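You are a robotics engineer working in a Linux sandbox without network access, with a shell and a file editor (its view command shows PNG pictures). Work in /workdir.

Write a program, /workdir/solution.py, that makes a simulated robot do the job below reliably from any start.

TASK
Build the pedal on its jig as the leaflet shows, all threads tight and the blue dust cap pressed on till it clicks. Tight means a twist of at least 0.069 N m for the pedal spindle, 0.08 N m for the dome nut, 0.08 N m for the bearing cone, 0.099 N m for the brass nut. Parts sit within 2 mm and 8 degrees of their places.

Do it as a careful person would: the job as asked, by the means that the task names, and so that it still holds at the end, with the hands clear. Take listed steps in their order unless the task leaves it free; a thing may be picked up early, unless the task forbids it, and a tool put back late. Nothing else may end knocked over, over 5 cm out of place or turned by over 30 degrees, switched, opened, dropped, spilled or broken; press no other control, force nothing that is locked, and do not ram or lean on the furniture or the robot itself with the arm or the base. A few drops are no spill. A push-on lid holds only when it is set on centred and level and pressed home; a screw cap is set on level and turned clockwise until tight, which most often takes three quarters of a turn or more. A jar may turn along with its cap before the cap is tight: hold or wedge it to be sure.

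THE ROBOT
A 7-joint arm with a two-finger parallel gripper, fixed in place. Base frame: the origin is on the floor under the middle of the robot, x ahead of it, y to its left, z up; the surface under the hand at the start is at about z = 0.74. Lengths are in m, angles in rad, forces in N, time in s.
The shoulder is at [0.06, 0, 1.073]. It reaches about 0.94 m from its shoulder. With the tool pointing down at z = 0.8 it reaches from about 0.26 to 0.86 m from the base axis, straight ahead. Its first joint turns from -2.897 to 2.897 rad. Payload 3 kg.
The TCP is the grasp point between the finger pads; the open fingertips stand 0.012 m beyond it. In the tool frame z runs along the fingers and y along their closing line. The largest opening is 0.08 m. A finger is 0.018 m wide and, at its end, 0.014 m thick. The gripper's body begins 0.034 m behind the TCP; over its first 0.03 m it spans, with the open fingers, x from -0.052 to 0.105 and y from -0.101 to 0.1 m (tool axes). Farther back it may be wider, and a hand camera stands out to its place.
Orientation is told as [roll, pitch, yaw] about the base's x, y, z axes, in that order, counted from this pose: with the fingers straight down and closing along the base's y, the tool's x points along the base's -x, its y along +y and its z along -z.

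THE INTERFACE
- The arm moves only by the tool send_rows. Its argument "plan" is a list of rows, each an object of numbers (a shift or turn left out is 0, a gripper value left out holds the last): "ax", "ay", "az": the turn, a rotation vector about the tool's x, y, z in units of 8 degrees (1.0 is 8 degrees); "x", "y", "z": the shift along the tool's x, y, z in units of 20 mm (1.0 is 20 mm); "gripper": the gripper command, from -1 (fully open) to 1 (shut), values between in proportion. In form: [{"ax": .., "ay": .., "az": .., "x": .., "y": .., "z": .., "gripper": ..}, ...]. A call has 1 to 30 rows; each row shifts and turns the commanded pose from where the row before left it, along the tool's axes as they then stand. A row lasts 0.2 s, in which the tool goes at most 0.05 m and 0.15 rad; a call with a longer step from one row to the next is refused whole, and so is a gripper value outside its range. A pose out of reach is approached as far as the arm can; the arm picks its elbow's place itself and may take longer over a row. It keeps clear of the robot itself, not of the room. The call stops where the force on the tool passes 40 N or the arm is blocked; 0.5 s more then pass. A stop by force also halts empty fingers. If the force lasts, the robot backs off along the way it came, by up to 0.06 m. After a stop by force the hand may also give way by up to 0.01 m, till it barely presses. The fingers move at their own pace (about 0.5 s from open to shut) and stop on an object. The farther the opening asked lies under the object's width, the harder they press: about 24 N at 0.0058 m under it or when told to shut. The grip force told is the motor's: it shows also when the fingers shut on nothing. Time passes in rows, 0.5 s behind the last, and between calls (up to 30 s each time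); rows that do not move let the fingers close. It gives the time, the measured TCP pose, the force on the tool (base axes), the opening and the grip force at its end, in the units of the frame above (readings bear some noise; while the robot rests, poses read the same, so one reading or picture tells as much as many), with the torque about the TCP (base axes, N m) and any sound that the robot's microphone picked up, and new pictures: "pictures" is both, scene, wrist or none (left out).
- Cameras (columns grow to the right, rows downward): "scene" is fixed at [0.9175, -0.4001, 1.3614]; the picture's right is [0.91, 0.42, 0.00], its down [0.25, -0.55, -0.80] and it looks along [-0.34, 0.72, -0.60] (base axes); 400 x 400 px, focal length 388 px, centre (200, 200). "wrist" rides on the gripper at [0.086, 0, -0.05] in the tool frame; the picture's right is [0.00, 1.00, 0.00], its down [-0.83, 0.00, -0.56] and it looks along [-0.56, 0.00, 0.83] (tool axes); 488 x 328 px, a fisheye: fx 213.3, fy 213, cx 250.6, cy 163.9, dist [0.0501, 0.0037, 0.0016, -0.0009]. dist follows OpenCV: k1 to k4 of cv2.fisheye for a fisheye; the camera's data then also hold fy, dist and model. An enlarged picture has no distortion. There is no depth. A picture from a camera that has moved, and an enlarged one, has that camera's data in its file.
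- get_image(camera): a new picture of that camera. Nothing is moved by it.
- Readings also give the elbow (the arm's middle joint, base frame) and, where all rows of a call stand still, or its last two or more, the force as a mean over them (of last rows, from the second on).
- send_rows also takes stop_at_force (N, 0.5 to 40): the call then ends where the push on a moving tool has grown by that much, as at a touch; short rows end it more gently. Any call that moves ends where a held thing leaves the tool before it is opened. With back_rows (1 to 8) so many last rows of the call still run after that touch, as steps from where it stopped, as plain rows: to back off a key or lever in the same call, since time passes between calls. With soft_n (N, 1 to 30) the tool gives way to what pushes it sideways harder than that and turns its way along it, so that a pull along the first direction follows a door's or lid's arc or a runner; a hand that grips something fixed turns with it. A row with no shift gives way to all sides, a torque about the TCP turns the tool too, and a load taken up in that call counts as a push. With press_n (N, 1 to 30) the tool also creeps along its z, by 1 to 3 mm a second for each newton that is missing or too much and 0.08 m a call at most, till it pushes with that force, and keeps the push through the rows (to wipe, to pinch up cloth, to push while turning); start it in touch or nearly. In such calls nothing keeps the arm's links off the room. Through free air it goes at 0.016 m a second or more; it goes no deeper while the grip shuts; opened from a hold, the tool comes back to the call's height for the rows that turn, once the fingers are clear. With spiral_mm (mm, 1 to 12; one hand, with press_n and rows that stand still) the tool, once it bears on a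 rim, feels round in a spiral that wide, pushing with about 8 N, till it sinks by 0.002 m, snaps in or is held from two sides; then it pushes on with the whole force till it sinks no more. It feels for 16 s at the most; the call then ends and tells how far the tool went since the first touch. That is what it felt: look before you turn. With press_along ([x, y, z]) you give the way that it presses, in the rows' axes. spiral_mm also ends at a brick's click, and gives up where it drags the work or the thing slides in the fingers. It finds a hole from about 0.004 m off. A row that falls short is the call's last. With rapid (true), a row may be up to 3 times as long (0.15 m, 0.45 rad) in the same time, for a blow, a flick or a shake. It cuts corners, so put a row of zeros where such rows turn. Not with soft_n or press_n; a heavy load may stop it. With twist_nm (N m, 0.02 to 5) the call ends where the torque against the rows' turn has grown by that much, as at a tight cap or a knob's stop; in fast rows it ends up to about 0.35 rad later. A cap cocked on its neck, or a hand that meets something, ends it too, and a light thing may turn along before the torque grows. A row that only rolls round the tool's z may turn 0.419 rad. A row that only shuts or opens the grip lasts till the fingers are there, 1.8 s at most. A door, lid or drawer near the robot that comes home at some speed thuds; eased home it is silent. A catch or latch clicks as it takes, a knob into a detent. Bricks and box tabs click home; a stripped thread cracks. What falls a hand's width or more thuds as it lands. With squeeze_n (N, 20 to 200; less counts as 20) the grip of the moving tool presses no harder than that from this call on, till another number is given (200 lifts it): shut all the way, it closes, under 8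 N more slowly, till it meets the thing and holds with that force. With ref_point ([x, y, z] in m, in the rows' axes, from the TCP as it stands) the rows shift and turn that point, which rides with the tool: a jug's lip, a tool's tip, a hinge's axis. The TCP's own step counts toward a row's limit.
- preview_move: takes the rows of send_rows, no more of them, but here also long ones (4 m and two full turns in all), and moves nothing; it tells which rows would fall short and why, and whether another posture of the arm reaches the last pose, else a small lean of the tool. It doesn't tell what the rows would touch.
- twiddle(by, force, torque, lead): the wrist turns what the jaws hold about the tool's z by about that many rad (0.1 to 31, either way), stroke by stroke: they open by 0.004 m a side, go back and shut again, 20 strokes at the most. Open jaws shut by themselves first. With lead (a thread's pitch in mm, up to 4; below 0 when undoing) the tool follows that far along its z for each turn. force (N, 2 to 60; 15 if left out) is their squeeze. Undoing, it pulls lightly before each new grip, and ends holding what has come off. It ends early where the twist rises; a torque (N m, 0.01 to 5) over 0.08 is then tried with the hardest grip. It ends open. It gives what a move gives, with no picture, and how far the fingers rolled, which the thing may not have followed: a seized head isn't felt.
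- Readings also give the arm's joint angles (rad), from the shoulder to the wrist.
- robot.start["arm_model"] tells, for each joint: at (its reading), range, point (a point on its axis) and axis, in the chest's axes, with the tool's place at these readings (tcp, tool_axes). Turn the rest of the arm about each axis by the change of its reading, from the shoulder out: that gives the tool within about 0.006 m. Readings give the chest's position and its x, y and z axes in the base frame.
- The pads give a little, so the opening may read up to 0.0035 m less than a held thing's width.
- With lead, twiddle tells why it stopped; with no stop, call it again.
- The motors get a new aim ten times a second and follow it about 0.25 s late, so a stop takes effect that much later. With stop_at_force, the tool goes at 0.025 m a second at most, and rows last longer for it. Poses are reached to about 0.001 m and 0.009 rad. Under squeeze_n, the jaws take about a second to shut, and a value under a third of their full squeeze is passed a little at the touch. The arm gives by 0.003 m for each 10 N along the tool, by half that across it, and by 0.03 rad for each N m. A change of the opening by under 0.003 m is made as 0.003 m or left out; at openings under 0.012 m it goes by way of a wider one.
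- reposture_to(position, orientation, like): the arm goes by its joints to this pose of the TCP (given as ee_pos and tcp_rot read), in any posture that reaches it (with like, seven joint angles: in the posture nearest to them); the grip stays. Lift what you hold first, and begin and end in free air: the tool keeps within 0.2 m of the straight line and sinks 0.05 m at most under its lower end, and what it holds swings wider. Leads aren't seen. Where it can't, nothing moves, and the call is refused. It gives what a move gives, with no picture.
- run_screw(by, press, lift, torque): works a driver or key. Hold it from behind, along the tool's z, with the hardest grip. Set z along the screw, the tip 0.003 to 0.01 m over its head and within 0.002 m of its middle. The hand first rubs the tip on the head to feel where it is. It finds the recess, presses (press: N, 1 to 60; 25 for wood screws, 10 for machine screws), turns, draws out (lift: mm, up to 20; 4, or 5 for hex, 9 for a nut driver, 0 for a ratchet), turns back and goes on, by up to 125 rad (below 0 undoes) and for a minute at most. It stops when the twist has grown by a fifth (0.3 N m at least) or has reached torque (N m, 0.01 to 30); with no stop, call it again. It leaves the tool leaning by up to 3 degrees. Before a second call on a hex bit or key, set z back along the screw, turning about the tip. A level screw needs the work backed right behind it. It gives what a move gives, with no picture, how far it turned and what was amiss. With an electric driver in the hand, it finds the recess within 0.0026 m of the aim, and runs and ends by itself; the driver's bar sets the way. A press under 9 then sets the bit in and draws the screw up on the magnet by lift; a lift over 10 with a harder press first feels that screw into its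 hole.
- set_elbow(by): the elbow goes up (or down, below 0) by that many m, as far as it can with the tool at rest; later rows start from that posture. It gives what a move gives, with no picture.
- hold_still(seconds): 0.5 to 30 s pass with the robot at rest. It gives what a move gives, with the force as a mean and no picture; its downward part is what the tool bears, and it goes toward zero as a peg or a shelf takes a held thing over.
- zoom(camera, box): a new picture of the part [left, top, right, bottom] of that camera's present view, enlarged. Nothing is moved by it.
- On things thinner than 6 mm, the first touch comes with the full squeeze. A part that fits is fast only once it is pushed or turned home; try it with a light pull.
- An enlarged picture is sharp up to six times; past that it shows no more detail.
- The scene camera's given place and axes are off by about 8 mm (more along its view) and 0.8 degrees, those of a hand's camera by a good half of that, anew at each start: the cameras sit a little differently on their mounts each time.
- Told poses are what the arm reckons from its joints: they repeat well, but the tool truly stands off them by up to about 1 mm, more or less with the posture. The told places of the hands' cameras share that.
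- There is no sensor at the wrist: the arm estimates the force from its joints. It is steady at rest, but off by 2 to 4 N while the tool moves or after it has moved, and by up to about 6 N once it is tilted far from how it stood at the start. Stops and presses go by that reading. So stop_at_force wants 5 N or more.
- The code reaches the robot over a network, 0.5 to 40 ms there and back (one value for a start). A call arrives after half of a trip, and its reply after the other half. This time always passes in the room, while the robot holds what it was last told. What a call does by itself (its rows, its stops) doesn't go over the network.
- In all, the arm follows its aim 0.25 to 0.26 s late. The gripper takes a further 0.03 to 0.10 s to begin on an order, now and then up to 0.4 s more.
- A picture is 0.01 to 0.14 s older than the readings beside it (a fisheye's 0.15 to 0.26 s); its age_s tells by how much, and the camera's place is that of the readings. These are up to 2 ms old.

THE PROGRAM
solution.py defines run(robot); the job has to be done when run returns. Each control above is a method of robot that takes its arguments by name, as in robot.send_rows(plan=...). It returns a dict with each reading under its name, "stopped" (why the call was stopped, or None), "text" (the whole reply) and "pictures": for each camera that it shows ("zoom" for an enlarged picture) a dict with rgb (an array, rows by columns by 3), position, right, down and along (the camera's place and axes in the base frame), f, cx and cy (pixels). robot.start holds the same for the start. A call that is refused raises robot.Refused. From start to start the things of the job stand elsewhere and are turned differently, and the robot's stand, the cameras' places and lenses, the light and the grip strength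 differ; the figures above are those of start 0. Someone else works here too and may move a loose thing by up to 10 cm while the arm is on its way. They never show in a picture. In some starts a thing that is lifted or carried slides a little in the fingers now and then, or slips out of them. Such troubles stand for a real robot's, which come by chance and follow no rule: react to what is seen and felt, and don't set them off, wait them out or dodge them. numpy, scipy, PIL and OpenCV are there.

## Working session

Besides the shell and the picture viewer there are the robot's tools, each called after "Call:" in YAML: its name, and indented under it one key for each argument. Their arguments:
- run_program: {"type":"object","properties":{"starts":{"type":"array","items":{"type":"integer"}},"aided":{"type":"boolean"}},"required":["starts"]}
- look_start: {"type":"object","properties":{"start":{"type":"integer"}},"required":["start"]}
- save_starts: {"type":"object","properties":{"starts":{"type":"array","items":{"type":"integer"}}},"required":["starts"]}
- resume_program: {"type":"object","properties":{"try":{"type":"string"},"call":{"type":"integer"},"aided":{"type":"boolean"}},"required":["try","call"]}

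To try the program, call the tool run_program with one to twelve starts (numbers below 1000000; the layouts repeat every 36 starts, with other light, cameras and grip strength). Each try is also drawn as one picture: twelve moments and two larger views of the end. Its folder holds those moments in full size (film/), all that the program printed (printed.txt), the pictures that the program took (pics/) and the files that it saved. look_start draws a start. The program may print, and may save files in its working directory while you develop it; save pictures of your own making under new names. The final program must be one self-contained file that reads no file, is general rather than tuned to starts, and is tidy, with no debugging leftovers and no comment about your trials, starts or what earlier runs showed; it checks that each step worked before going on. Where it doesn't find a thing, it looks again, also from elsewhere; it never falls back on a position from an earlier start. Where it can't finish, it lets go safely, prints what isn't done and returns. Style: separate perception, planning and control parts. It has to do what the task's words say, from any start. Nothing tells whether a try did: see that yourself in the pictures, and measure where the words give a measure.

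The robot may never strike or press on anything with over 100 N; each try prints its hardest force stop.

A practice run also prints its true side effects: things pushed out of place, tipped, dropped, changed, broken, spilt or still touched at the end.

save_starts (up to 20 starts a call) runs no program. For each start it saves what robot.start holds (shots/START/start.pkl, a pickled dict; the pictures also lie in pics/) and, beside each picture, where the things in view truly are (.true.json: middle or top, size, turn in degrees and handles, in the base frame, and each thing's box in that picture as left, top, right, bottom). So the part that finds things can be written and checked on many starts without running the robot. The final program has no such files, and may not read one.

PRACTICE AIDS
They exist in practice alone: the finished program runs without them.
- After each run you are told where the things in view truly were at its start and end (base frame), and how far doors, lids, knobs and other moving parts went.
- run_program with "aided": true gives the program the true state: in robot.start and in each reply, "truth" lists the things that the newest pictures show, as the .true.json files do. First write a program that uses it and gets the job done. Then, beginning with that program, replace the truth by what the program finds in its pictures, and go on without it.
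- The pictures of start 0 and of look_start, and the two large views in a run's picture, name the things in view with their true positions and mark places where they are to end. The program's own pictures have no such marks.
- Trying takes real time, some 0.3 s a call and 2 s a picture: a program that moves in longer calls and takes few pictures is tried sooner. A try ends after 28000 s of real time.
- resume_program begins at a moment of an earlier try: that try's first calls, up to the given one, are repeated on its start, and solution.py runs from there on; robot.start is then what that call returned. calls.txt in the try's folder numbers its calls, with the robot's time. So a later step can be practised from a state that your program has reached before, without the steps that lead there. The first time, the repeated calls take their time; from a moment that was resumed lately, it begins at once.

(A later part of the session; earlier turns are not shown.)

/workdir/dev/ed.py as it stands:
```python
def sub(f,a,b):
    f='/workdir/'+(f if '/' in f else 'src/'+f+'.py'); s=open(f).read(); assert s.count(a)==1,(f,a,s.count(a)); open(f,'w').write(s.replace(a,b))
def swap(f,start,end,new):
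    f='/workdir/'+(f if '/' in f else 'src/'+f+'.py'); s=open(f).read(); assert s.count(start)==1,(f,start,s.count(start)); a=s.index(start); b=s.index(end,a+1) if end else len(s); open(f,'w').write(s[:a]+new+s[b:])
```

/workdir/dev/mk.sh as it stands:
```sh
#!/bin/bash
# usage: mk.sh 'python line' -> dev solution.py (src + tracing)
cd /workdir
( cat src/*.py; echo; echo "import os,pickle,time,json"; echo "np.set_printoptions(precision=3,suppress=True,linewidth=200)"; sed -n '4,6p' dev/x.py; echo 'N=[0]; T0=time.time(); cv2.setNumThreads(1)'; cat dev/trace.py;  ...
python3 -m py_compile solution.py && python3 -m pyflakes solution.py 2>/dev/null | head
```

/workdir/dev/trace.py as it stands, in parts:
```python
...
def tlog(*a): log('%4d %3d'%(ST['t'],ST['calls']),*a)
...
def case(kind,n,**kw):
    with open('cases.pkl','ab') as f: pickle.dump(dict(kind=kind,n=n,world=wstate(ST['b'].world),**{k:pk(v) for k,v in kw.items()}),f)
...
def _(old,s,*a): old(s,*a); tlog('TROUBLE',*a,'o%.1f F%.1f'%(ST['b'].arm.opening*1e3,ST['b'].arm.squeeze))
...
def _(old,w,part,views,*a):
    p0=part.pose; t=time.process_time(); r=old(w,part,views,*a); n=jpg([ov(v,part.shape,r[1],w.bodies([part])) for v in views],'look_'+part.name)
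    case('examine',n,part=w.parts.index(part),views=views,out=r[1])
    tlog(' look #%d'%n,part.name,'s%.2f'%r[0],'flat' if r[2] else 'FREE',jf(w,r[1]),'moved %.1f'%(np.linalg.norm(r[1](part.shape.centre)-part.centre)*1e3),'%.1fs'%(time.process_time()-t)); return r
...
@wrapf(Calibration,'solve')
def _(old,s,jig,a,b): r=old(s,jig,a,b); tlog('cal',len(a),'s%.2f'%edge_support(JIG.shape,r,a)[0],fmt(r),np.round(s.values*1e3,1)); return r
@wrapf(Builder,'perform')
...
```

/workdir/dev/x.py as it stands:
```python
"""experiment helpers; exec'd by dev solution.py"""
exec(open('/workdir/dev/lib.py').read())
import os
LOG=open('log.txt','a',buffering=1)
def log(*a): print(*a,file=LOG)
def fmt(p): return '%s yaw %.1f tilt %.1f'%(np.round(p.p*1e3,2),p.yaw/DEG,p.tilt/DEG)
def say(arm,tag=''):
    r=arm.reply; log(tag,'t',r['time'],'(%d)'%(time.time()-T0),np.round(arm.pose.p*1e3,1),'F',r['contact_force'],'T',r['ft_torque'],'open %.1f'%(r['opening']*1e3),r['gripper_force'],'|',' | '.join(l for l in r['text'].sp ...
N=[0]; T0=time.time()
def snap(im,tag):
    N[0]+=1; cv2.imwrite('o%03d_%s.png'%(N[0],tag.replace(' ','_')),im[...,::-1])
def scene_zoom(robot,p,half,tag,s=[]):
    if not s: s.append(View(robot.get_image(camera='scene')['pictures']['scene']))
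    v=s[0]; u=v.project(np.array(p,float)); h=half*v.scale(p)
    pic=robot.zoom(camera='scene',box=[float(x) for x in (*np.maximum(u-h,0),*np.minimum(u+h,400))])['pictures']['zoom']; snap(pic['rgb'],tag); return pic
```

```bash
cd /workdir; cat src/44_grasp.py
```

```text
@dataclass(eq=False)
class Grip:
    """One way in which the jaws can hold a kind of part."""

    hold: Pose          # the part in the tool's frame
    contact: np.ndarray     # the point of the part that lies between the pads
    width: float
    cost: float = 0


@dataclass
class Stop:
    """A place where the jaws open or shut, reached by a straight way down."""

    tool: Pose
    rise: float         # length of the way down
    opening: float
    joints: np.ndarray
    cost: float
    onward: list        # poses through which the tool goes on from there


@dataclass
class Plan:
    pose: Pose          # the part's pose as the grip takes it
    grip: Grip
    pick: Stop
    place: Stop

    @property
    def cost(self):
        return self.grip.cost + self.pick.cost + self.place.cost


# Points of the pad (tool's x and z, mm) that can take the contact, and what each costs.
PADS = ((0, 4, 0), (0, 8, 0.3), (4.5, 8.5, 0.9), (-4.5, 8.5, 0.9), (5, 9.3, 2), (-5, 9.3, 2), (0, 10.5, 3),
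        (5.5, 10.3, 4), (-5.5, 10.3, 4))
# Gap between each open finger and the part, margin to other things, and what each costs.
ROOMS = ((5 * MM, 3.5 * MM, 0), (3 * MM, 1.6 * MM, 0.9), (4 * MM, 0.8 * MM, 2), (1.8 * MM, 0.8 * MM, 3))
EASY, HARD, UTMOST = 6, 18, 40  # costs of plans that are taken at once, after a detour, and if nothing else helps
HOVER = 22          # mm over its mate at which a part is looked at; it may have slid down in the jaws
BLADE_GAP = 2.5 * MM    # between a part and the blade that comes down behind it
SKEWS = (12, -12, 24, -24, 36, -36)     # degrees by which jaws that cannot come square to a part may turn it
QUARTERS = (0.25, 0.5, 0.75, 1)


@functools.cache
def grips(kind):
    found = []
    ranked = [*enumerate(kind.pinches), *enumerate(kind.makeshifts, 6)]
    for i, (line, width, points) in ranked:
        down = X if line[2] else -Z
        base = np.column_stack([np.cross(line, down), line, down])
        for j, point in enumerate(np.array(points) * MM):
            sides = (0, 180) if line[2] or point[:2].any() else (0,)
            for lean, side in itertools.product(range(-180, 180, 5), sides):
                R = base @ rot(lean * DEG * Y) @ rot(side * DEG * Z)
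                for x, z, cost in PADS:
                    hold = Pose(point - R @ [x * MM, 0, z * MM], R).inv()
                    found.append(Grip(hold, point, width * MM, 1.5 * i + 0.5 * j + cost))
    return found


@functools.cache
def stances(most, slant):
    """Leans of the hand up to `most` degrees, and its axes at each with the closing line at a slant either way."""
    angles = np.array(list(itertools.product(range(-most, most + 1, 5), {slant, -slant}))) * DEG
    return angles[:, 0], np.array([tool_axes(0, lean) @ rot(side * X) for lean, side in angles])


def lean_of(tool):
    return math.acos(np.clip(-tool.R[2, 2], -1, 1))


def wrist_cost(joints):
    """Prefers postures with the last joint near the middle of its range and the arm at ease."""
    return 0.08 * (joints[6] + 0.785) ** 2 + 0.15 * joints[2] ** 2 + strain(joints)


def shaft(tool):
    """Poses on the straight way down to one."""
    return [tool.shifted(height * MM * Z) for height in (0, 7, 15, 30, 50, 80, 120)]


def cheapest_stop(stops):
    return min(filter(None, stops), key=lambda stop: stop.cost, default=None)


class Planner:
    """Finds grips that suit both the place where a part lies and the place where it is to go."""

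    def __init__(self, world, kinematics, caution=0.0):
        self.world, self.kinematics = world, kinematics
        self.caution = caution  # room that the hand's body wants wherever it takes a part
        self.failures = []      # tool poses at which something went wrong

    def space(self, without=()):
        return Space(self.world, self.kinematics, self.world.bodies(without))

    def doubt(self, tool):
        """The cost of going where something went wrong before."""
        return sum(4 for failed in self.failures if np.dot(tool.gap(failed), (50, 3)) < 1)

    def fitting(self, part, step, limit=HARD, ignoring=()):
        """The best way to take a part straight to its step, or None."""
        space = self.space([part, *ignoring])
        return self.cheapest(space, part, lambda grip: self.lean_cost(grip, step.lean),
                             lambda grip: self.install(space, part, grip, step), limit)

    def transfer(self, part, ignoring=(), skews=SKEWS):
        """The best way to take a part to a roomy spot and leave it there more upright, or None."""
        space = self.space([part, *ignoring])
        spots = self.spots(part, space)
        best = functools.partial(self.cheapest, space, part, lambda grip: self.landing(grip, part.kind)[0],
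                                 lambda grip: next(self.set_downs(space, part, grip, spots), None), 60)
        plan = best() or best(skews)
        if plan and (plan.place.tool @ plan.grip.hold).tilt > 45 * DEG:
            least = math.inf
            for stop in itertools.islice(self.set_downs(space, part, plan.grip, spots), 30):
                pose = stop.tool @ plan.grip.hold
                cost = self.prospect(space, part, self.world.settled(part, pose) or pose)
                if cost + stop.cost < least:
                    plan.place, least = stop, cost + stop.cost
                if cost < 1:
                    break
        return plan

    def prospect(self, space, part, pose, depth=15):
        """How much dearer than in the open it will be to turn the part up from that pose."""
        def ending(grip):
            return self.lean_cost(grip) if part.kind.slender else self.landing(grip, part.kind)[0]

        alone = Space(self.world, self.kinematics, [(part.shape, pose)])
        options = sorted(((cost + ending(grip), seen_as, grip)
                          for cost, seen_as, grip in self.candidates(part.kind, pose)), key=rating)
        options = list(itertools.islice((option for option in options if self.clasps(alone, *option[1:])), depth))
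        feasible = (cost - options[0][0] for cost, seen_as, grip in options if self.pick(space, alone, seen_as, grip))
        return HARD if self.world.covered(part, pose) else next(feasible, HARD)

    def obstacle(self, part, step=None):
        """Another loose part without which this one could be moved, or fitted with ease; or None."""
        world = self.world
        near = world.seat(step).p if step else part.centre
        others = world.strays() if step else [other for other in world.loose() if other.pose and not other.kind.slender]
        others = [other for other in others if other is not part and np.linalg.norm((other.centre - near)[:2]) < 0.16]
        for other in sorted(others, key=lambda other: (world.on_peg(other), np.linalg.norm(other.centre - near))):
            if self.fitting(part, step, EASY, [other]) if step else self.transfer(part, [other]):
                return other
        return None

    def awkward(self):
        """Rehearses the steps to come. Gives the stray parts that would be hard to take or in the way."""
        world = copy.copy(self.world)
        world.parts = [part if part in world.built else copy.copy(part) for part in world.parts]
        world.built = list(world.built)
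        real, found = dict(zip(world.parts, self.world.parts)), []
        rehearsal = Planner(world, self.kinematics, caution=9 * MM)
        for step in STEPS[len(world.built):]:
            part = world.part_for(step)
            if part in world.strays() and not rehearsal.fitting(part, step, EASY):
                found.append(rehearsal.obstacle(part, step) or part)
                found[-1].pose = None
            part.pose = world.seat(step)
            world.built.append(part)
        return [real[part] for part in found]

    def cheapest(self, space, part, least_cost, place, limit, skews=(0,)):
        """The best plan that costs less than the limit. `place` gives the stop where a grip ends."""
        if self.world.covered(part, part.pose):
            return None
        alone = Space(self.world, self.kinematics, [(part.shape, part.pose)])
        place, best, patience = functools.cache(place), None, 20
        options = [(cost + least_cost(grip) + abs(skew) / 4, pose, grip, skew)
                   for cost, pose, grip in self.candidates(part.kind, part.pose) for skew in skews]
        for bound, pose, grip, skew in sorted(options, key=rating):
            if bound > limit or patience == 0:
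                break
            pick = self.pick(space, alone, pose, grip, skew)
            if pick and place(grip):
                plan, patience = Plan(pose, grip, pick, place(grip)), patience - 1
                if plan.cost < limit:
                    best, limit = plan, plan.cost
        return best

    def candidates(self, kind, pose):
        """Grips of a part in that pose that keep the hand above the table, with their least costs."""
        if not kind.period:
            toward = pose.R[2] if 10 * DEG < pose.tilt < 170 * DEG else self.world.jig.pose.R[:, 0] @ pose.R
            pose = pose @ Pose(R=rot(heading(toward) * Z))
        options = grips(kind)
        tools = [grip.hold.inv() for grip in options]
        Rs, ps = np.array([tool.R for tool in tools]), np.array([tool.p for tool in tools])
        outline = np.vstack([HAND.hull, FINGERS[1].hull, FINGERS[-1].hull])
        found = []
        for twin in kind.twins:
            seen_as = pose @ twin
            ups = seen_as.R[2] @ Rs
            lean, slant = np.arccos(np.clip(-ups[:, 2], -1, 1)), np.arcsin(np.clip(np.abs(ups[:, 1]), 0, 1))
            low = (ups @ outline.T).min(1) + seen_as(ps)[:, 2]
            for i in np.flatnonzero((lean < 66 * DEG) & (slant < 32 * DEG) & (low > self.world.level + 0.4 * MM)):
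                found.append((options[i].cost + self.pick_cost(lean[i], slant[i]), seen_as, options[i]))
        return found

    @staticmethod
    def pick_cost(lean, slant):
        return (lean / (30 * DEG)) ** 2 + lean / (60 * DEG) + (slant / (15 * DEG)) ** 2

    @staticmethod
    def lean_cost(grip, lean=0):
        """The cost of a grip that holds the part upright with the hand at another lean (degrees) than that one."""
        off = abs(lean_of(grip.hold) / DEG - lean)
        return (off / 25) ** 2 + off / 30 + 0.4 * (off > 1) if off < (11 if lean else 96) else math.inf

    @staticmethod
    def room(space, tools, width):
        """The best opening with which the hand fits at all the poses, and its cost; or None."""
        def fitting(gap, margin, cost):
            opening = width and min(max(width + 2 * gap, 0.0125), 0.08)
            return all(space.hand_fits(tool, opening, margin) for tool in tools) and (opening, cost)

        tightest = fitting(*ROOMS[-1])
        return next(filter(None, itertools.starmap(fitting, ROOMS[:-1])), tightest) if tightest else None

    @staticmethod
    def shade(space, tool, points):
        """The share of the points that other things hide from the hand's camera."""
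        return np.mean(hidden_from((tool @ CAMERA_MOUNT).p, points, space.bodies))

    def stop(self, space, tool, rise, width, cost, onward=()):
        """The stop at a tool pose, if the hand and the arm can get down to it."""
        room = self.kinematics.within_reach(tool) and self.room(space, shaft(tool) + list(onward), width)
        if not room:
            return None
        top = tool.shifted(rise * Z)
        joints = space.posture(top)
        postures = joints is not None and self.kinematics.follow(joints, between(top, tool, 0.05, 1) + list(onward))
        if not postures or not space.arm_fits(postures[-1]) or space.traps(top, joints):
            return None
        cost += room[1] + max(self.doubt(tool), self.doubt(top)) + max(map(wrist_cost, [joints, postures[-1]]))
        return Stop(tool, rise, room[0], joints, cost, onward)

    @staticmethod
    def clasps(alone, pose, grip):
        """Whether the hand can have that grip without meeting the part elsewhere, or the floor."""
        return alone.hand_fits(pose @ grip.hold.inv(), grip.width + 1.4 * MM, 0.4 * MM)

    def pick(self, space, alone, pose, grip, skew=0):
        """The stop for taking a part. With a skew, the jaws turn the part by so many degrees as they shut."""
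        taken, (shape, _) = pose.turned(skew * DEG * Z, pose(grip.contact)), alone.bodies[0]
        tool, width = taken @ grip.hold.inv(), min(grip.width + 0.8 * MM * abs(skew), 0.076)
        if not (self.kinematics.within_reach(tool) and space.hand_fits(tool, width + 3.6 * MM, 0.8 * MM)
                and self.clasps(alone, pose, grip)):
            return None
        if skew and (space.touches(shape, taken.shifted(2 * MM * Z), 0) or not alone.hand_fits(tool, width)):
            return None
        if self.caution and space.touches(HAND, tool, self.caution, 0):
            return None
        rise = max(pose(shape.hull)[:, 2].max() - tool.p[2] + 0.022, 0.02)
        cost = self.pick_cost(lean_of(tool), math.asin(abs(tool.R[2, 1]))) + abs(skew) / 4
        stop = self.stop(space, tool, rise, width, cost)
        way_up = (tool.shifted(share * rise * Z) for share in QUARTERS[:3])
        if stop is None or not all(alone.hand_fits(higher, stop.opening) for higher in way_up):
            return None
        stop.cost += 3 * self.shade(space, tool.shifted(rise * Z), pose(shape.core[:12]))
        return stop

    def install(self, space, part, grip, step):
        """The best stop at which the hand can let a part go onto the pedal."""
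        world = self.world
        depth = step.release - (step.deepest or step.seat)
        heights = step.release - depth * steps(depth, 2.5 if depth > 5 else 1)
        seats = [world.seat(step, height) for height in heights]
        crowd = Space(world, self.kinematics, [body for body in world.bodies(world.fixed()) if body in space.bodies])
        if any(crowd.touches(part.shape, seat, 3 * MM) for seat in seats[::-3]):
            return None
        if step.thread:
            return self.first_stroke(space, step, grip)
        found = []
        for turn in part.kind.turns[::1 if part.kind.period else 2]:
            tools = [seat @ turn @ grip.hold.inv() for seat in seats]
            for gap, margin, _ in ROOMS:
                fits = functools.partial(space.hand_fits, opening=grip.width + 2 * gap, margin=margin)
                free = list(itertools.takewhile(fits, tools))
                if free:
                    cost = 1.2 * (len(tools) - len(free)) / (len(tools) - 1) + self.lean_cost(grip, step.lean)
                    cost += 0.2 * abs(tools[0].R[:, 1] @ world.jig.pose.R[:, 0])
                    found.append((cost, free[-1], (step.entry + HOVER - heights[len(free) - 1]) * MM))
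        best = None
        for cost, tool, rise in sorted(found, key=rating):
            stop = (best is None or cost < best.cost) and self.stop(space, tool, rise, grip.width, cost)
            if stop:
                stop.cost += self.shade(space, tool, seats[-1](part.shape.core[:12]))
                best = stop if best is None or stop.cost < best.cost else best
        return best

    def first_stroke(self, space, step, grip):
        """The stop at which a held part meets its thread, with room to give it the first turn."""
        tool = self.world.seat(step, step.thread.bites) @ grip.hold.inv()
        for extra, middles, sweep in ((0, (0, 180), SWEEP), (1, (90, 270), SWEEP), (2, (45, 135, 225, 315), SWEEP),
                                      (EASY, range(0, 360, 30), SWEEP / 3)):
            stop = self.stroke(space, step, tool, grip.width, middles, sweep)
            if stop:
                stop.cost += extra + self.lean_cost(grip, step.lean)
                return stop
        return None

    def screwing(self, space, step):
        """The stop from which the later strokes on a thread begin, at their lowest."""
        tool = Pose(self.world.seat(step, step.thread.level(step.seat)).p, tool_axes(0))
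        return self.stroke(space, step, tool, KINDS[step.part].pinches[0][1] * MM, (0, 180))

    def stroke(self, space, step, tool, width, middles, sweep=SWEEP):
        """The best stop for a stroke about the thread's axis that is centred on one of the headings."""
        axis, found = self.world.seat(step).p, []
        for middle in middles:
            start = tool.turned((self.world.jig.pose.yaw + middle * DEG + sweep / 2 - facing(tool)) * Z, axis)
            turned = [start.turned(-share * sweep * Z, axis) for share in QUARTERS]
            found.append(self.stop(space, start, (step.entry + HOVER - step.thread.bites) * MM, width, 0, turned))
        return cheapest_stop(found)

    def pressing(self, space, step):
        """The stop at which the shut fingertips rest on top of a part that is in its seat."""
        top = self.world.seat(step).p + (KINDS[step.part].shape.high[2] + TIPS) * Z
        found = [self.stop(space, Pose(top, tool_axes(yaw * DEG)), 0.02, 0, 0) for yaw in range(0, 360, 45)]
        return cheapest_stop(found)

    @staticmethod
    @functools.cache
    def landing(grip, kind):
        """The cost, the tool's axes and the TCP's height for setting a part down as upright as can be."""
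        size = kind.shape.high - kind.shape.low
        flat = size[2] < 0.1 * size[0]
        leans, axes = stances(70 if flat else 55, 22 if flat and abs(grip.hold.R[1, 2]) > 0.9 else 0)
        ups = axes[:, 2]
        resting = -(ups @ grip.hold(kind.shape.hull).T).min(1)
        lowest = np.minimum((ups @ HAND.hull.T).min(1) - 3 * MM, (ups @ FINGERS[1].hull.T).min(1) - 1.2 * MM)
        drops = np.maximum(-lowest - resting, 0)
        best = math.inf, None, 0
        for i in np.flatnonzero(drops <= (3.5 * MM if size[2] < 0.035 else 0)):
            up = ups[i] @ grip.hold.R
            rest = kind.nearest_rest(up)
            topple, on_end = math.acos(min(1, rest @ up)) / DEG, abs(rest[2]) > 0.9
            stays = topple < (6 if on_end and size[2] > 0.035 else 72 if flat else 26)
            stays = stays and not (on_end and kind.slender)
            tilt = 1 - (abs(rest[2]) if kind.reversible else rest[2])
            cost = 100 * (not stays) + 17 * tilt + 0.15 * topple + 0.5 * drops[i] / MM + (leans[i] / (30 * DEG)) ** 2
            best = min(best, (cost, axes[i], resting[i] + drops[i]), key=rating)
        return best

    def spots(self, part, space):
        """Bare places on the table within easy reach, roomiest first."""
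        world, points = self.world, self.world.jig.pose(0.02 * lattice(19, 15, 0))

        def distance(others):
            return cKDTree(np.reshape(others, (-1, 3))[:, :2]).query(points[:, :2])[0]

        edge = np.array([world.edge_distance(point) for point in points])
        gap = distance(space.cloud) - part.shape.radius / 2
        tall = distance(space.cloud[space.heights > world.level + 0.04])
        reach, from_jig = distance(self.kinematics.shoulder), distance(world.jig.pose.p)
        merit = np.minimum(gap, 0.05) + 0.5 * np.minimum(tall, 0.11) + 0.4 * np.minimum(edge, 0.09) - 0.03 * from_jig \
            - 0.4 * np.maximum(np.abs(reach - 0.57) - 0.1, 0)
        if part.shape.high[2] > 0.04:
            merit += 0.5 * np.minimum(distance([other.centre for other in world.strays() if other is not part]), 0.13)
        if part.pose is not None and part.uprightness(part.pose) > 0.9:
            merit[distance(part.centre) < 0.05] -= 0.1
        merit[(edge < 0.045) | (gap < 0.02) | (from_jig < 0.1) | (reach > 0.76)] = -np.inf
        found = []
        while len(found) < 6 and merit.max() > -np.inf:
            found.append(points[merit.argmax()])
            merit[np.linalg.norm(points - found[-1], axis=1) < 0.045] = -np.inf
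        return found

    def set_downs(self, space, part, grip, spots):
        """The stops at which the hand can leave a part on the table, spot by spot, the better ones first."""
        cost, axes, height = self.landing(grip, part.kind)
        for rank, spot in enumerate(spots if cost < math.inf else []):
            found = []
            for yaw in heading(spot - self.kinematics.shoulder) + np.arange(-180, 180, 30) * DEG:
                tool = Pose(spot + (height + 0.3 * MM) * Z, rot(yaw * Z) @ axes)
                tool = tool.shifted((spot - (tool @ grip.hold)(part.shape.centre)) * [1, 1, 0])
                found.append(self.stop(space, tool, 0.02, grip.width, cost + 0.3 * rank))
            yield from sorted(filter(None, found), key=lambda stop: stop.cost)

    def refuge(self, part, grip, peg):
        """A stop at which a held part goes back into the pose that it had on its peg, or else onto a bare spot."""
        space = self.space()
        stops = [self.stop(space, peg @ turn @ grip.hold.inv(), 0.04, grip.width, 0) for turn in part.kind.turns if peg]
        return cheapest_stop(stops) or next(self.set_downs(space, part, grip, self.spots(part, space)), None)

    def slides(self, space, part, means):
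        """Straight slides that free a part, the cheapest first: the cost, a pose of what moves it, and the shift.

        `means` gives, for a shift, the costs and poses of the ways in which the part could be moved by that.
        """
        floor, brink, found = self.world.floor(part.centre), min(self.world.edge_distance(part.centre), 0.05), []
        for angle in np.arange(0, 360, 10) * DEG:
            for length in np.arange(5, 75, 5) * MM:
                shift = length * along(angle)
                end = part.pose.shifted(shift)
                lifted = (end.shifted(height * MM * Z) for height in (1.5, 3.5, 5.5))
                ways = not any(space.touches(part.shape, pose, 0, -DECK) for pose in lifted) and means(shift)
                if not ways or self.world.edge_distance(part.centre + shift) < brink:
                    break
                if np.ptp(self.world.floor(end(part.shape.centre) + 4 * MM * lattice(1, 1, 0))) < MM:
                    fall = max(floor - np.percentile(self.world.floor(end(part.shape.core)), 80), 0)
                    dearer = self.prospect(space, part, end.shifted(-fall * Z), 500)
                    if dearer < HARD:
                        found += [(cost + dearer + 20 * length + 4 * (fall > MM), pose, shift) for cost, pose in ways]
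                    if dearer < 3:
                        break
        return sorted(found, key=rating)

    def sweep(self, part, paddle):
        """The best way to take a reflector and push a small part with it to where the jaws can reach that."""
        space, blade, turns = self.space([part, paddle]), paddle.shape, paddle.kind.turns
        height = self.world.floor(part.centre) + 1.5 * MM

        def blades(shift):
            way, length = unit(shift), np.linalg.norm(shift) + BLADE_GAP
            rear = ((part.pose(part.shape.hull) - part.centre) @ way).min() - BLADE_GAP - blade.high[0]
            behind = upright([*(part.centre + rear * way)[:2], height], heading(way))
            starts = [(abs(off) / 2, behind @ Pose(off * MM * Y)) for off in (0, 2, -2, 4, -4)]
            return [(cost, start) for cost, start in starts if not any(
                space.touches(blade, start.shifted(share * length * way), MM, 0) for share in steps(length, 4 * MM))]

        def push(grip, cost, start, shift):
            tool, stroke = start @ grip.hold.inv(), shift + BLADE_GAP * unit(shift)
            return self.stop(space, tool, 0.025, grip.width, cost, [tool.shifted(share * stroke) for share in QUARTERS])

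        def place(grip):
            stops = (push(grip, cost, start @ turn, shift) for cost, start, shift in slides for turn in turns)
            return cheapest_stop(itertools.islice(filter(None, stops), 4))

        slides = self.slides(space, part, blades)
        return self.cheapest(self.space([paddle]), paddle, lambda grip: slides[0][0], place, UTMOST) if slides else None

    def drag(self, part):
        """The best stop from which the shut fingertips can draw a low part along to where the jaws can reach it."""
        if np.ptp(part.pose(part.shape.hull)[:, 2]) > 0.02:
            return None
        space = self.space([part])
        presses = [(cost, tool) for cost, tool in sorted(self.presses(part), key=rating)
                   if self.kinematics.within_reach(tool) and self.room(space, shaft(tool), 0)]

        def fingers(shift):
            free = ((cost, tool) for cost, tool in presses
                    if all(space.hand_fits(tool.shifted(share * shift), 0) for share in QUARTERS[::-1]))
            return list(itertools.islice(free, 8))

        stops = (self.stop(space, tool, 0.02, 0, cost, [tool.shifted(share * shift) for share in QUARTERS])
                 for cost, tool, shift in self.slides(space, part, fingers)
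                 if self.room(space, shaft(tool.shifted(shift)), 0))
        return cheapest_stop(itertools.islice(filter(None, stops), 40))

    def presses(self, part):
        """The costs and poses with which the shut fingertips rest on top of a part."""
        alone, skin = Space(self.world, self.kinematics, [(part.shape, part.pose)]), part.pose(part.shape.skin)
        size = part.shape.high - part.shape.low
        length = part.pose.R[:, size.argmax()] * (size.max() - 8 * MM)
        for share in steps(np.linalg.norm(length), 0.015) - 0.5:
            spot = part.centre + share * length
            top = skin[np.argmax(skin[:, 2] - 0.3 * np.linalg.norm((skin - spot)[:, :2], axis=1))]
            for yaw, lean, aside in itertools.product(range(0, 360, 15), (0, 15, -15, 30, -30, -45), (0, 1, -1)):
                R = tool_axes(yaw * DEG, lean * DEG)
                tool = Pose(top - R @ [8.4 * MM * np.sign(-R[2, 0].round(3)), 0.01 * aside, TIPS], R)
                if alone.hand_fits(tool.shifted(MM * Z), 0, 0.1 * MM):
                    yield 2 * abs(share) + 2 * abs(aside) + self.pick_cost(abs(lean) * DEG, 0), tool

    def station(self, space, eye, yaw, lean=0.0):
        """A tool pose and posture with the camera at a point, or as little nearer the robot as need be."""
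        R = tool_axes(yaw, lean)
        inward = unit((self.kinematics.shoulder - eye) * [1, 1, 0])
        for shift in (0, 0.03, 0.06, -0.03, 0.1, -0.06, 0.15, -0.1, 0.2, -0.15, -0.2, -0.26):
            tool = Pose(eye + shift * inward - R @ CAMERA_MOUNT.p, R)
            joints = space.posture(tool) if space.hand_fits(tool, 0.08, 12 * MM) else None
            if joints is not None:
                return tool, joints
        return None

    def viewpoint(self, space, points, joints, other_eyes=()):
        """A tool pose and posture for a clear, near look at the points, from another side than the other eyes."""
        centre, top = points.mean(0), points[:, 2].max()
        offsets, heights = ((0.01, 0), (0.06, 0), (0.06, 20), (0, -15)), (0.035, 0.07, 0.11, 0.16, 0.22)
        options = []
        for yaw, (back, lean), height in itertools.product(np.arange(0, 360, 20) * DEG, offsets, heights):
            tool = Pose([*(centre - back * along(yaw))[:2], top + height], tool_axes(yaw, lean * DEG))
            sight = (tool @ CAMERA_MOUNT).p - centre
            cost = 14 * np.linalg.norm(sight) + abs(lean) / 40 + 3 * max(0, 0.6 - unit(sight)[2])
            for other_eye in other_eyes:
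                apart = math.acos(np.clip(unit(sight) @ unit(other_eye - centre), -1, 1))
                cost += 5 * max(0, 0.75 - apart) + 0.3 * apart
            options.append((cost, tool))
        best = math.inf, None
        for cost, tool in sorted(options, key=rating):
            way_down = (space.hand_fits(tool.shifted(height * Z), 0.08, 10 * MM) for height in (0, 0.03, 0.06))
            if cost < best[0] and self.kinematics.within_reach(tool) and all(way_down):
                cost += 5 * self.shade(space, tool, points) + self.doubt(tool)
                posture = space.posture(tool) if cost < best[0] else None
                if posture is not None and not space.traps(tool, posture):
                    cost += 0.15 * abs(posture - joints).max() + strain(posture)
                    best = min(best, (cost, (tool, posture)), key=rating)
        return best[1]
```

```bash
cd /workdir; cat src/42_space.py; grep -n "def finger_shape" -A28 src/12_models.py; grep -n "def block_shape" -A16 src/12_models.py
```

```text
REARMOST = -0.55    # the second joint's angle beyond which the elbow is behind the robot's stand


def strain(joints):
    """The cost of a posture that leans back, is fully stretched, tightly folded, rolled far or locked in the wrist."""
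    excess = np.maximum(np.abs(joints[[1, 3, 4, 6]] - [1.0, 1.8, 0, -0.785]) - [1.3, 0.95, 1.6, 2.6], 0).sum()
    return 3 * (excess + abs(math.sin(joints[4])) * max(0, 1 - abs(joints[5]) / 0.35))


def slowly(poses):
    """Poses a short step apart that lead from the first of the given ones through the others."""
    return [pose for a, b in zip(poses, poses[1:]) for pose in between(a, b, 0.01, 0.13)]


def descent(top, goal):
    """Poses that lead down to the goal, slowly over the last stretch."""
    near = goal.toward(top, min(1, 0.05 / max(top.gap(goal)[0], MM)))
    return between(top, near, 0.03, 0.13) + slowly([near, goal])


class Space:
    """The bench as an obstacle to the hand, the arm and what the hand holds."""

    def __init__(self, world, kinematics, bodies):
        self.world, self.kinematics = world, kinematics
        self.bodies = bodies
        self.ceiling = world.level + 0.45
        cloud = np.vstack([np.zeros((0, 3))] + [pose(shape.skin) for shape, pose in bodies])
        cloud[np.abs(cloud[:, 2] - world.level - DECK) < MM, 2] -= 1.5 * MM    # the floor has a margin of its own
        self.cloud = cloud[np.argsort(cloud[:, 2])]
        self.heights = self.cloud[:, 2].copy()

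    def touches(self, shape, pose, margin, floor_margin=None):
        corners = pose(shape.hull)
        low, high = corners.min(0) - margin, corners.max(0) + margin
        if low[2] < self.world.level + 0.015:
            if (corners[:, 2] - self.world.floor(corners)).min() < (margin if floor_margin is None else floor_margin):
                return True
        near = self.cloud[slice(*np.searchsorted(self.heights, [low[2], high[2]]))]
        near = near[(near[:, 0] > low[0]) & (near[:, 0] < high[0])]
        near = (near[(near[:, 1] > low[1]) & (near[:, 1] < high[1])] - pose.p) @ pose.R
        near = near[((near > shape.low - margin) & (near < shape.high + margin)).all(1)]
        return len(near) > 0 and shape.distance(near).min() < margin

    def hand_fits(self, tool, opening, margin=MM):
        """Whether the fingers keep the margin, and the rest of the hand a little more."""
        floor_margin = margin if margin > 4 * MM else min(0.55 * margin, 0.9 * MM)
        return not (any(self.touches(FINGERS[side], tool @ Pose(side * opening / 2 * Y), margin, floor_margin)
                        for side in FINGERS) or self.touches(HAND, tool, margin + 1.5 * MM))

    def arm_fits(self, joints, rearmost=REARMOST):
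        """Whether the arm clears the things on the bench and the wall, and does not lean back too far."""
        if joints[1] < rearmost:
            return False
        for a, b, radius in self.kinematics.limbs(joints):
            if min(self.world.wall_distance(a), self.world.wall_distance(b)) < radius:
                return False
            lowest = min(a[2], b[2]) - radius
            near = self.cloud[np.searchsorted(self.heights, lowest):] - a
            share = np.clip(near @ (b - a) / ((b - a) @ (b - a)), 0, 1)
            if lowest < self.world.level or (np.linalg.norm(near - np.outer(share, b - a), axis=1) < radius).any():
                return False
        return True

    def posture(self, tool):
        """A posture that reaches the pose with the arm clear of everything, or None."""
        joints = self.kinematics.posture(tool)
        return joints if joints is not None and self.arm_fits(joints) else None

    def passable(self, tool, openings, load, margin):
        """`load` is the shape and the hold of what the hand carries, or None. It gets room to slide down."""
        sags = (0, min(1.2 * margin, 0.014)) if load else ()
        return (all(self.hand_fits(tool, opening, margin) for opening in openings)
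                and not any(self.touches(load[0], (tool @ load[1]).shifted(-sag * Z), 0.7 * margin) for sag in sags))

    def route(self, start, joints, goal, goal_joints, openings, load):
        """The poses that lead up, those that lead across as low as is safe, and those that lead down to the goal."""
        turn, change = wrap(facing(goal) - facing(start)), goal_joints - joints
        turn += 2 * math.pi * round((change[0] + change[2] - change[6] - turn) / (2 * math.pi))
        unturned = Pose(goal.p, rot(-turn * Z) @ goal.R)
        distance, angle = start.gap(unturned)
        sweep = np.linalg.norm((goal.p - start.p)[:2]) + 0.12 * (abs(turn) + angle)
        margin = np.clip(0.3 * sweep, MM, 12 * MM)

        def crossing(height, shares):
            rise = np.maximum(height - np.array([start.p[2], goal.p[2]]), 0)
            return [start.toward(unturned, s).turned(s * turn * Z).shifted(rise @ [1 - s, s] * Z) for s in shares]

        for height in np.arange(min(start.p[2], goal.p[2]), max(goal.p[2], start.p[2], self.ceiling) + 0.01, 0.01):
            if all(self.passable(tool, openings, load, margin) for tool in crossing(height, steps(sweep, 0.015))):
                break
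        across = crossing(height, steps(max(distance / 0.036, (abs(turn) + angle) / 0.135), 1))
        up = between(start, across[0], 0.03, 1) + across[:1] if height > start.p[2] else []
        return up, across[1:], across[-1:] + descent(across[-1], goal) if height > goal.p[2] else []

    def ladder(self, pose, joints, openings, load):
        """Poses that lead up from one, each with its posture. They go aside where the joints are at their limits."""
        def rung(goal):
            postures = self.kinematics.follow(joints, [goal])
            return postures and (self.arm_fits(postures[0]) or not self.arm_fits(joints)) and (goal, postures[0])

        def easing():
            asides = [pose.shifted(0.015 * along(angle * DEG)) for angle in range(0, 360, 30)]
            asides += [pose.turned(0.08 * axis) for axis in (X, -X, Y, -Y, Z, -Z)]
            for aside, posture in sorted(filter(None, map(rung, asides)), key=lambda found: strain(found[1])):
                clear = (self.passable(pose.toward(aside, share), openings, load, 3 * MM) for share in (0.5, 1))
                if strain(posture) < strain(joints) - 0.002 and all(clear):
                    return aside, posture
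            return None

        yield pose, joints
        while pose.p[2] < self.ceiling and (onward := rung(pose.shifted(0.02 * Z)) or easing()):
            pose, joints = onward
            yield onward

    def free(self, a, b, openings, load):
        """Whether the joints can turn evenly from one posture to another with room to spare."""
        postures = (a + share * (b - a) for share in steps(np.abs(b - a).max(), 0.06))
        return all(self.passable(self.kinematics.chain(posture)[2].shifted(-0.02 * Z), openings, load, 0.025)
                   and self.arm_fits(posture, -math.inf) for posture in postures)

    def exit(self, rungs, openings, load):
        """The number of a ladder's first rung from which the arm can be raised freely, and to what posture; or None."""
        return next(((i, raised) for i, (_, joints) in enumerate(rungs) for raised in self.kinematics.raised(joints)
                     if self.free(joints, raised, openings, load)), None)

    def traps(self, pose, joints):
        """Whether a posture is so strained that the arm could not be raised from it."""
        return strain(joints) > 0 and self.exit(self.ladder(pose, joints, [0.04], None), [0.04], None) is None

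    def swing(self, start, joints, goal, goal_joints, openings, load):
        """Poses that lead up, postures through which the joints then turn freely, and poses that lead down; or None."""
        def way(i, j, *postures):
            return [pose for pose, _ in up[:i + 1]], [*postures, down[j][1]], [pose for pose, _ in down[j::-1]]

        up, down = (list(self.ladder(*end, openings, load)) for end in ((start, joints), (goal, goal_joints)))
        for height in np.arange(max(start.p[2], goal.p[2]), max(start.p[2], goal.p[2], self.ceiling) + 0.02, 0.02):
            i, j = (np.argmin([abs(pose.p[2] - height) for pose, _ in rungs]) for rungs in (up, down))
            if self.free(up[i][1], down[j][1], openings, load):
                return way(i, j)
        exits = [self.exit(rungs, openings, load) for rungs in (up, down)]
        if None in exits:
            return None
        (i, first), (j, second) = exits
        return way(i, j, first, second) if self.free(first, second, openings, load) else None
79:def finger_shape(side):
80-    """One finger in the tool's frame, with the jaws shut."""
81-    def across(x, near, far):
82-        return rect(-x, x, *sorted((side * near, side * far)))
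83-
84-    shape = Shape(0.7).solid(across(8.5, 0, 14.3), -5.5, across(8.4, 0, 14.3), 12)
85-    shape.solid(across(9.5, 13, 25), -22, across(8.8, 8, 15), -5.5)
86-    shape.solid(across(10.5, 9, 26), -36, across(9.5, 13, 25), -22)
87-    for a, b in (((8.45, 9.37, -4.5), (8.45, 9.37, 8)), ((-8.25, 1, -5.5), (-8.25, 7, -5.5)),
88-                 ((7.4, 1, 10.85), (7.4, 11, 10.85)), ((8.45, 14.3, -4.5), (8.45, 14.3, 8)),
89-                 ((7, 8, -5.5), (-8, 8, -5.5))):
90-        shape.line(np.multiply(a, (1, side, 1)), np.multiply(b, (1, side, 1)))
91-    return shape.done(halo=0.5)
92-
93-
94-def hand_shape():
95-    """The hand without its fingers, in the tool's frame: palm, cable box, camera, boom and wrist."""
96-    shape = Shape().solid(box(56, 202), -100, box(52, 202), -34)
97-    shape.prism(rect(-52, -26, -24, 24), -97, -47)
98-    shape.solid(rect(74, 118, -22, 22), -63, rect(96, 104, -22, 22), -40)
99-    shape.solid(rect(84, 98, -22, 22), -87, rect(74, 118, -22, 22), -63)
100-    shape.prism(rect(26, 98, -14, 14), -112, -80)
101-    shape.prism(rect(-46, 46, -92, 46, cut=20), -145, -100)
102-    return shape.prism(ngon(8, 52), -270, -145).done()
103-
104-
105-def board_shape(pegs, holders=()):
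106-    """A parts board. Each peg is its place and the radius and top of each of its steps."""
107-    shape = Shape(3.0).prism(box(175, 235), 0, 10, lower=False, sides=False)
36:def block_shape(marks_only=False):
37-    """The origin lies in the square hole, the slot is on the +x side and open at the top.
38-
39-    Its marks are the edges that tell its sides and ends apart.
40-    """
41-    half, top = [(-11, -10.5), (-9.4, -12.1), (16.2, -12.1), (17.8, -10.5)], 69.6
42-    slot = [(17.8, -5.7), (15.7, -5.7), (15.7, -8.25), (11, -8.25)]
43-
44-    def mirrored(polygon):
45-        return [(x, -y) for x, y in polygon[::-1]]
46-
47-    shape, back = Shape(), [*half[:2], (11, -12.1)]
48-    pieces = [(back + mirrored(back), 0, top), (rect(10, 17.8, -9, 9), 0, 10.1)]
49-    for polygon, *span in (([(10, -12.1), *half[2:], (17.8, -8.25), (10, -8.25)], 0, top),
50-                           (rect(15.7, 17.8, -9, -5.7), 0, top), (rect(-8, 14.4, -12.7, -11), 2.6, 66.8)):
51-        pieces += [(polygon, *span), (mirrored(polygon), *span)]
52-    for polygon, z0, z1 in pieces:
```

```bash
cd /workdir; sed -n 30,62p runs/049_start1066/calls.txt | cut -c1-110; cat runs/049_start1066/pics/043_zoom.json; echo; head -5 runs/049_start1066/log.txt | cut -c1-250; grep -h " cal " runs/049*/log.txt | cut -c1-200; cat dev/a1.py | head -30
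```

```text
30 17.6 s zoom
31 18.5 s send_rows
32 18.6 s zoom
33 18.6 s zoom
34 19.5 s send_rows
35 19.5 s zoom
36 19.6 s zoom
37 22.0 s send_rows
38 23.0 s hold_still
39 23.1 s zoom
40 25.6 s send_rows
41 26.6 s hold_still
42 26.6 s zoom
43 28.6 s send_rows
44 29.6 s hold_still
45 29.6 s zoom
46 33.0 s send_rows
47 34.0 s hold_still
48 34.0 s zoom
49 36.2 s send_rows
50 37.2 s hold_still
51 37.2 s zoom
52 39.2 s send_rows
53 40.2 s hold_still
54 40.2 s zoom
55 73.0 s send_rows
56 74.0 s hold_still
57 74.0 s zoom
58 78.9 s send_rows
59 79.9 s hold_still
60 80.0 s zoom
61 80.8 s send_rows
62 81.8 s hold_still
{"position": [0.4846, 0.1864, 0.9268], "right": [-0.7073, 0.7069, -0.0051], "down": [0.4131, 0.4193, 0.8083], "along": [0.5735, 0.5697, -0.5886], "f": 829.1, "cx": 241.5, "cy": 304.1, "age_s": 0.201}
  40  54 cal 6 s0.55 [612.23 314.85 739.27] yaw -45.2 tilt 0.0 [-1.4 -0.7 -9.7 10.8  1.5 -1.7 -0.8  0.7 -0.5  0.3  0. ]
  40  54 survey #1 33.4s rod plate (-152.4 -183.9 -2.1 y-147.2 t0.3); cap (66.1 -108.0 -3.2 y45.2 t0.9); block (-31.0 -122.8 -3.2 y-6.7 t0.2); block (145.4 -108.6 6.7 y-97.6 t0.6); dome nut (84.4 100.4 -4.0 y88.7 t4.1); dome nut (80.4 69.1 -3.7 y91.7
  40  54 awkward ['dome nut', 'dome nut']
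  74  57  look #2 dome nut s0.73 flat (84.1 99.1 -0.0 y86.2 t0.1) moved 4.1 0.3s
  74  57  plan transfer dome nut c0.3 w11 pad[0 8] pick f116 l0 o21 > f136 l0 z0 o21 0.4s
  41  54 cal 6 s0.80 [576.08 350.23 740.04] yaw -45.0 tilt 0.0 [ 1.   1.2 10.6  0.3  1.1  5.5  0.1 -0.2 -0.3 -0.4 -0.1]
  45  57 cal 6 s0.78 [717.94 349.78 739.76] yaw -45.0 tilt 0.0 [ 3.   0.5 -3.6  5.7  5.2 -6.   0.3 -0.   0.2  0.7 -0.2]
  40  54 cal 6 s0.55 [612.23 314.85 739.27] yaw -45.2 tilt 0.0 [-1.4 -0.7 -9.7 10.8  1.5 -1.7 -0.8  0.7 -0.5  0.3  0. ]
  44  55 cal 6 s0.77 [647.28 279.22 740.21] yaw -45.1 tilt 0.0 [-3.5  2.5 15.9  0.  -1.9  5.2 -0.1  0.4 -0.8  0.2  0.3]
  42  55 cal 6 s0.80 [647.23 279.39 740.58] yaw -45.0 tilt 0.0 [-3.1  1.   1.  -2.3  1.2  7.3 -0.4  0.  -0.8 -0.3 -0.1]
  41  54 cal 6 s0.78 [646.5  350.65 740.02] yaw -44.8 tilt 0.0 [-0.   2.5 -8.5  5.2  3.6 -7.5  0.2  0.4 -0.8  0.1 -0.9]
  40  54 cal 6 s0.75 [611.48 385.42 739.89] yaw -45.0 tilt 0.0 [-0.9  3.6 -4.5  2.5 -1.5  0.9  0.3 -0.6 -0.5  0.2 -1.1]
  61  59 cal 6 s0.82 [539.87 244.76 739.76] yaw -180.0 tilt 0.0 [ 0.3  3.4  5.8 -4.2  7.5  2.4  0.1 -0.4  0.1 -0.5  0.6]
  42  54 cal 6 s0.83 [648.08 208.65 740.47] yaw -45.2 tilt 0.0 [-1.5  2.  18.1  4.6  4.9 -4.6 -0.3  0.7 -0.8  0.6  0.4]
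  45  55 cal 6 s0.81 [646.42 350.37 740.17] yaw -45.0 tilt 0.0 [ 2.1 -1.3  0.7  4.9 -4.9 -0.5  0.5  0.2 -0.6  0.2 -1. ]
  45  54 cal 6 s0.82 [435.22 491.5  740.25] yaw -45.0 tilt 0.0 [-3.2  2.4 -1.3 11.1  8.6  1.1  0.7 -0.1  0.7  0.4  0.3]
  40  54 cal 6 s0.82 [611.66 314.8  739.77] yaw -45.0 tilt 0.0 [ -3.5   3.8  -2.6  -6.2  -3.1 -14.1   0.2  -0.2   0.2   0.3   0.4]
def chroma(rgb):
    log=np.log(cv2.GaussianBlur(rgb.astype(np.float32),(0,0),0.7)+6); return log.mean(2),log[...,0]-log[...,1],log[...,2]-log[...,1]
def rough(view,level):
    xs=np.arange(-1.0,1.0,0.004); grid=np.stack([*np.meshgrid(xs,xs),np.full((len(xs),)*2,level+0.012)],-1)
    px=view.project(grid); ok=view.inside(px)&((grid-view.pose.p)@view.pose.R[:,2]>0.05)
    L,u,v=[sample(c,px) for c in chroma(view.rgb)]
    teal=((u<-0.12)&(abs(v)<0.3)&(v<-0.6*u+0.05)&ok).astype(np.float32); wood=((u>0.05)&(v<-0.17)&(u-v>0.33)&ok).astype(np.float32)
    f=lambda a,r:cv2.blur(a,(r,r))
    sc=f(teal,21)*((f(wood,61)*61**2-f(wood,35)*35**2)/(61**2-35**2))**2*(np.hypot(grid[...,0],grid[...,1])<0.95)
    return grid[np.unravel_index(sc.argmax(),sc.shape)]-[0,0,0.012]
def run(robot):
    arm=Arm(robot); eye=Eye(robot,arm); kin=arm.kinematics; world=World(); out={'pano':[],'jig':[],'fing':[],'wide':[]}
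    c=rough(View(robot.start['pictures']['scene']),0.74)
    no=int(os.getcwd().split('start')[-1]); T=json.load(open(f'/workdir/shots/{no}/pics/000_scene.true.json'))['things']
    yaw={7:180,18:-94}.get(no,-45)*DEG; jig=upright(c,yaw)
    world.leaflet.pose=jig@Pose([0,0.13,0.02]); space=Space(world,kin,world.bodies())
    def go(T):
        q=space.posture(T)
        if q is None or not space.hand_fits(T,0.08,0.01): log('skip',fmt(T)); return False
        path=space.route(arm.aim,arm.joints,T,q,arm.opening,None); ahead=kin.follow(arm.joints,path); t=arm.reply['time']
        if ahead is None or abs(ahead[-1]-q).max()>0.6:
            a,b,e=space.swing(arm.aim,arm.joints,T,arm.opening,None); arm.move(a); t1=arm.reply['time']; q0=arm.joints
            try: st=arm.reposture(b,e)
            except robot.Refused as x: log('REFUSED',x); return False
            log('swing z %.3f'%a.p[2],st,'dt %.1f'%(arm.reply['time']-t1),e-q0); st=arm.move(T,0.03); ahead=[q]
        else: st=arm.run(path)
        log('go',len(path),st,'pred',abs(arm.joints-ahead[-1]).max().round(2),'dq',abs(arm.joints-q).max().round(2),'err',np.round(arm.pose.gap(T),4),'dt %.1f'%(arm.reply['time']-t)); return True
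    def cam(p,yaw,z,lean=0):
        R=tool_axes(yaw,lean); p=p-R@CAMERA_MOUNT.p; p[2]=z; return Pose(p,R)
    def pano(frame,span):
```

```bash
cd /workdir/dev; ls ../runs/049_start1066/pics | head -60 | grep png | tr '\n' ' '; sed -n 22,36p ../runs/049_start1066/calls.txt | tr '\n' ';'; cat lib.py | head -30; sed -n 1,60p ../src/30_view.py
```

```text
000_scene.png 000_wrist.png 001_scene.png 004_wrist.png 005_zoom.png 009_wrist.png 010_zoom.png 011_zoom.png 012_zoom.png 013_zoom.png 016_wrist.png 017_zoom.png 018_zoom.png 019_zoom.png 020_zoom.png 021_zoom.png 022_zoom.png 026_wrist.png 027_zoom.png 028_zoom.png 029_zoom.png 030_zoom.png 033_zoom.png 035_zoom.png 036_zoom.png 038_zoom.png 039_zoom.png 043_zoom.png 046_zoom.png 050_zoom.png 22 12.4 s send_rows;23 13.4 s hold_still;24 13.5 s get_image;25 13.5 s zoom;26 13.6 s zoom;27 13.7 s zoom;28 13.8 s zoom;29 17.6 s send_rows;30 17.6 s zoom;31 18.5 s send_rows;32 18.6 s zoom;33 18.6 s zoom;34 19.5 s send_rows;35 19.5 s zoom;36 19.6 s zoom;import glob as _g, sys as _s, pickle, json, time
_s.path.insert(0,'/workdir/dev')
for _f in sorted(_g.glob(__import__('os').environ.get('SRC','/workdir/src')+'/*.py')):
    exec(compile(open(_f).read(),_f,'exec'),globals())
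np.set_printoptions(precision=3,suppress=True,linewidth=200)
from mont import mont
def overlay(view,bodies,col=(0,255,0),scale=1,rgb=None):
    im=(view.rgb if rgb is None else rgb).copy()
    if scale!=1: im=cv2.resize(im,None,fx=scale,fy=scale,interpolation=cv2.INTER_CUBIC)
    for sh,pose in bodies:
        P,T=visible_contour(view,sh,pose)
        uv=view.project(pose(P))*scale
        for u,v in uv: cv2.circle(im,(int(round((u-.5)*16)),int(round((v-.5)*16))),10,col,-1,cv2.LINE_AA,4)
    return im
def show(ims,cols=4,size=488,out='/workdir/m.png'): mont(ims,out=out,cols=cols,size=size)


# ----------------------------------------------------------------------------------------------
# Perception
# ----------------------------------------------------------------------------------------------


class View:
    """A picture with its camera. Pixel (0, 0) is the top left corner of the first pixel."""

    def __init__(self, picture):
        self.rgb = np.ascontiguousarray(picture['rgb'])
        self.size = np.array(self.rgb.shape[1::-1])
        axes = np.array([picture['right'], picture['down'], picture['along']], float).T
        self.told = Pose(picture['position'], Rotation.from_matrix(axes).as_matrix())
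        self.pose = self.told
        self.swivel = Pose()    # from the real camera to this picture's
        self.f = np.array([picture['f'], picture.get('fy', picture['f'])], float)
        self.c = np.array([picture['cx'], picture['cy']], float)
        self.dist = np.array(picture['dist'], float) if picture.get('model') == 'fisheye' else None
        self.hand = []          # the hand's shapes and their poses in the camera's frame

    def _bent(self, angle):
        return angle * (1 + sum(k * angle ** (2 * i + 2) for i, k in enumerate(self.dist)))

    def project(self, points, pose=None):
        pose = pose or self.pose
        q = (points - pose.p) @ pose.R
        if self.dist is None:
            return q[..., :2] / np.maximum(q[..., 2:], 1e-4) * self.f + self.c
        r = np.maximum(np.linalg.norm(q[..., :2], axis=-1, keepdims=True), 1e-9)
        return q[..., :2] / r * self._bent(np.arctan2(r, q[..., 2:])) * self.f + self.c

    def rays(self, pixels):
        q = (np.asarray(pixels, float) - self.c) / self.f
        r = np.maximum(np.linalg.norm(q, axis=-1, keepdims=True), 1e-9)
        angles = np.linspace(0, 1.5, 300)
        angle = np.arctan(r) if self.dist is None else np.interp(r, self._bent(angles), angles)
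        return np.concatenate([q / r * np.sin(angle), np.cos(angle)], -1) @ self.pose.R.T

    def on_level(self, pixels, z):
        rays = self.rays(pixels)
        return self.pose.p + rays * (z - self.pose.p[2]) / np.minimum(rays[..., 2:], -1e-3)

    def inside(self, pixels, margin=2):
        return ((pixels > margin) & (pixels < self.size - margin)).all(-1)

    def scale(self, point):
        """Pixels per metre at a point."""
        way = point - self.pose.p
        return self.f[0] / (np.linalg.norm(way) if self.dist is not None else max(way @ self.pose.R[:, 2], 0.02))

    def tone(self):
        """Brightness and two colour differences on a logarithmic scale; the latter fade in the grainy darks."""
        smooth = cv2.GaussianBlur(self.rgb.astype(np.float32), (0, 0), 0.7)
        r, g, b = cv2.split(1.3 * cv2.log(smooth + 70))
        return cv2.merge([cv2.log(smooth + 14).mean(2), r - b, 1.2 * (g - (r + b) / 2)])
```

```bash
cd /workdir/dev; python3 - <<'EOF'
from ed import *
sub('dev/trace.py',"def _(old,s,jig,a,b): r=old(s,jig,a,b); tlog(","def _(old,s,jig,a,b): case('cal',0,jig=jig,views=a,fingers=b); r=old(s,jig,a,b); tlog(")
EOF
./mk.sh 'def _stop(*a): raise SystemExit
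Scout.survey=_stop'
```

```text
(no output)
```

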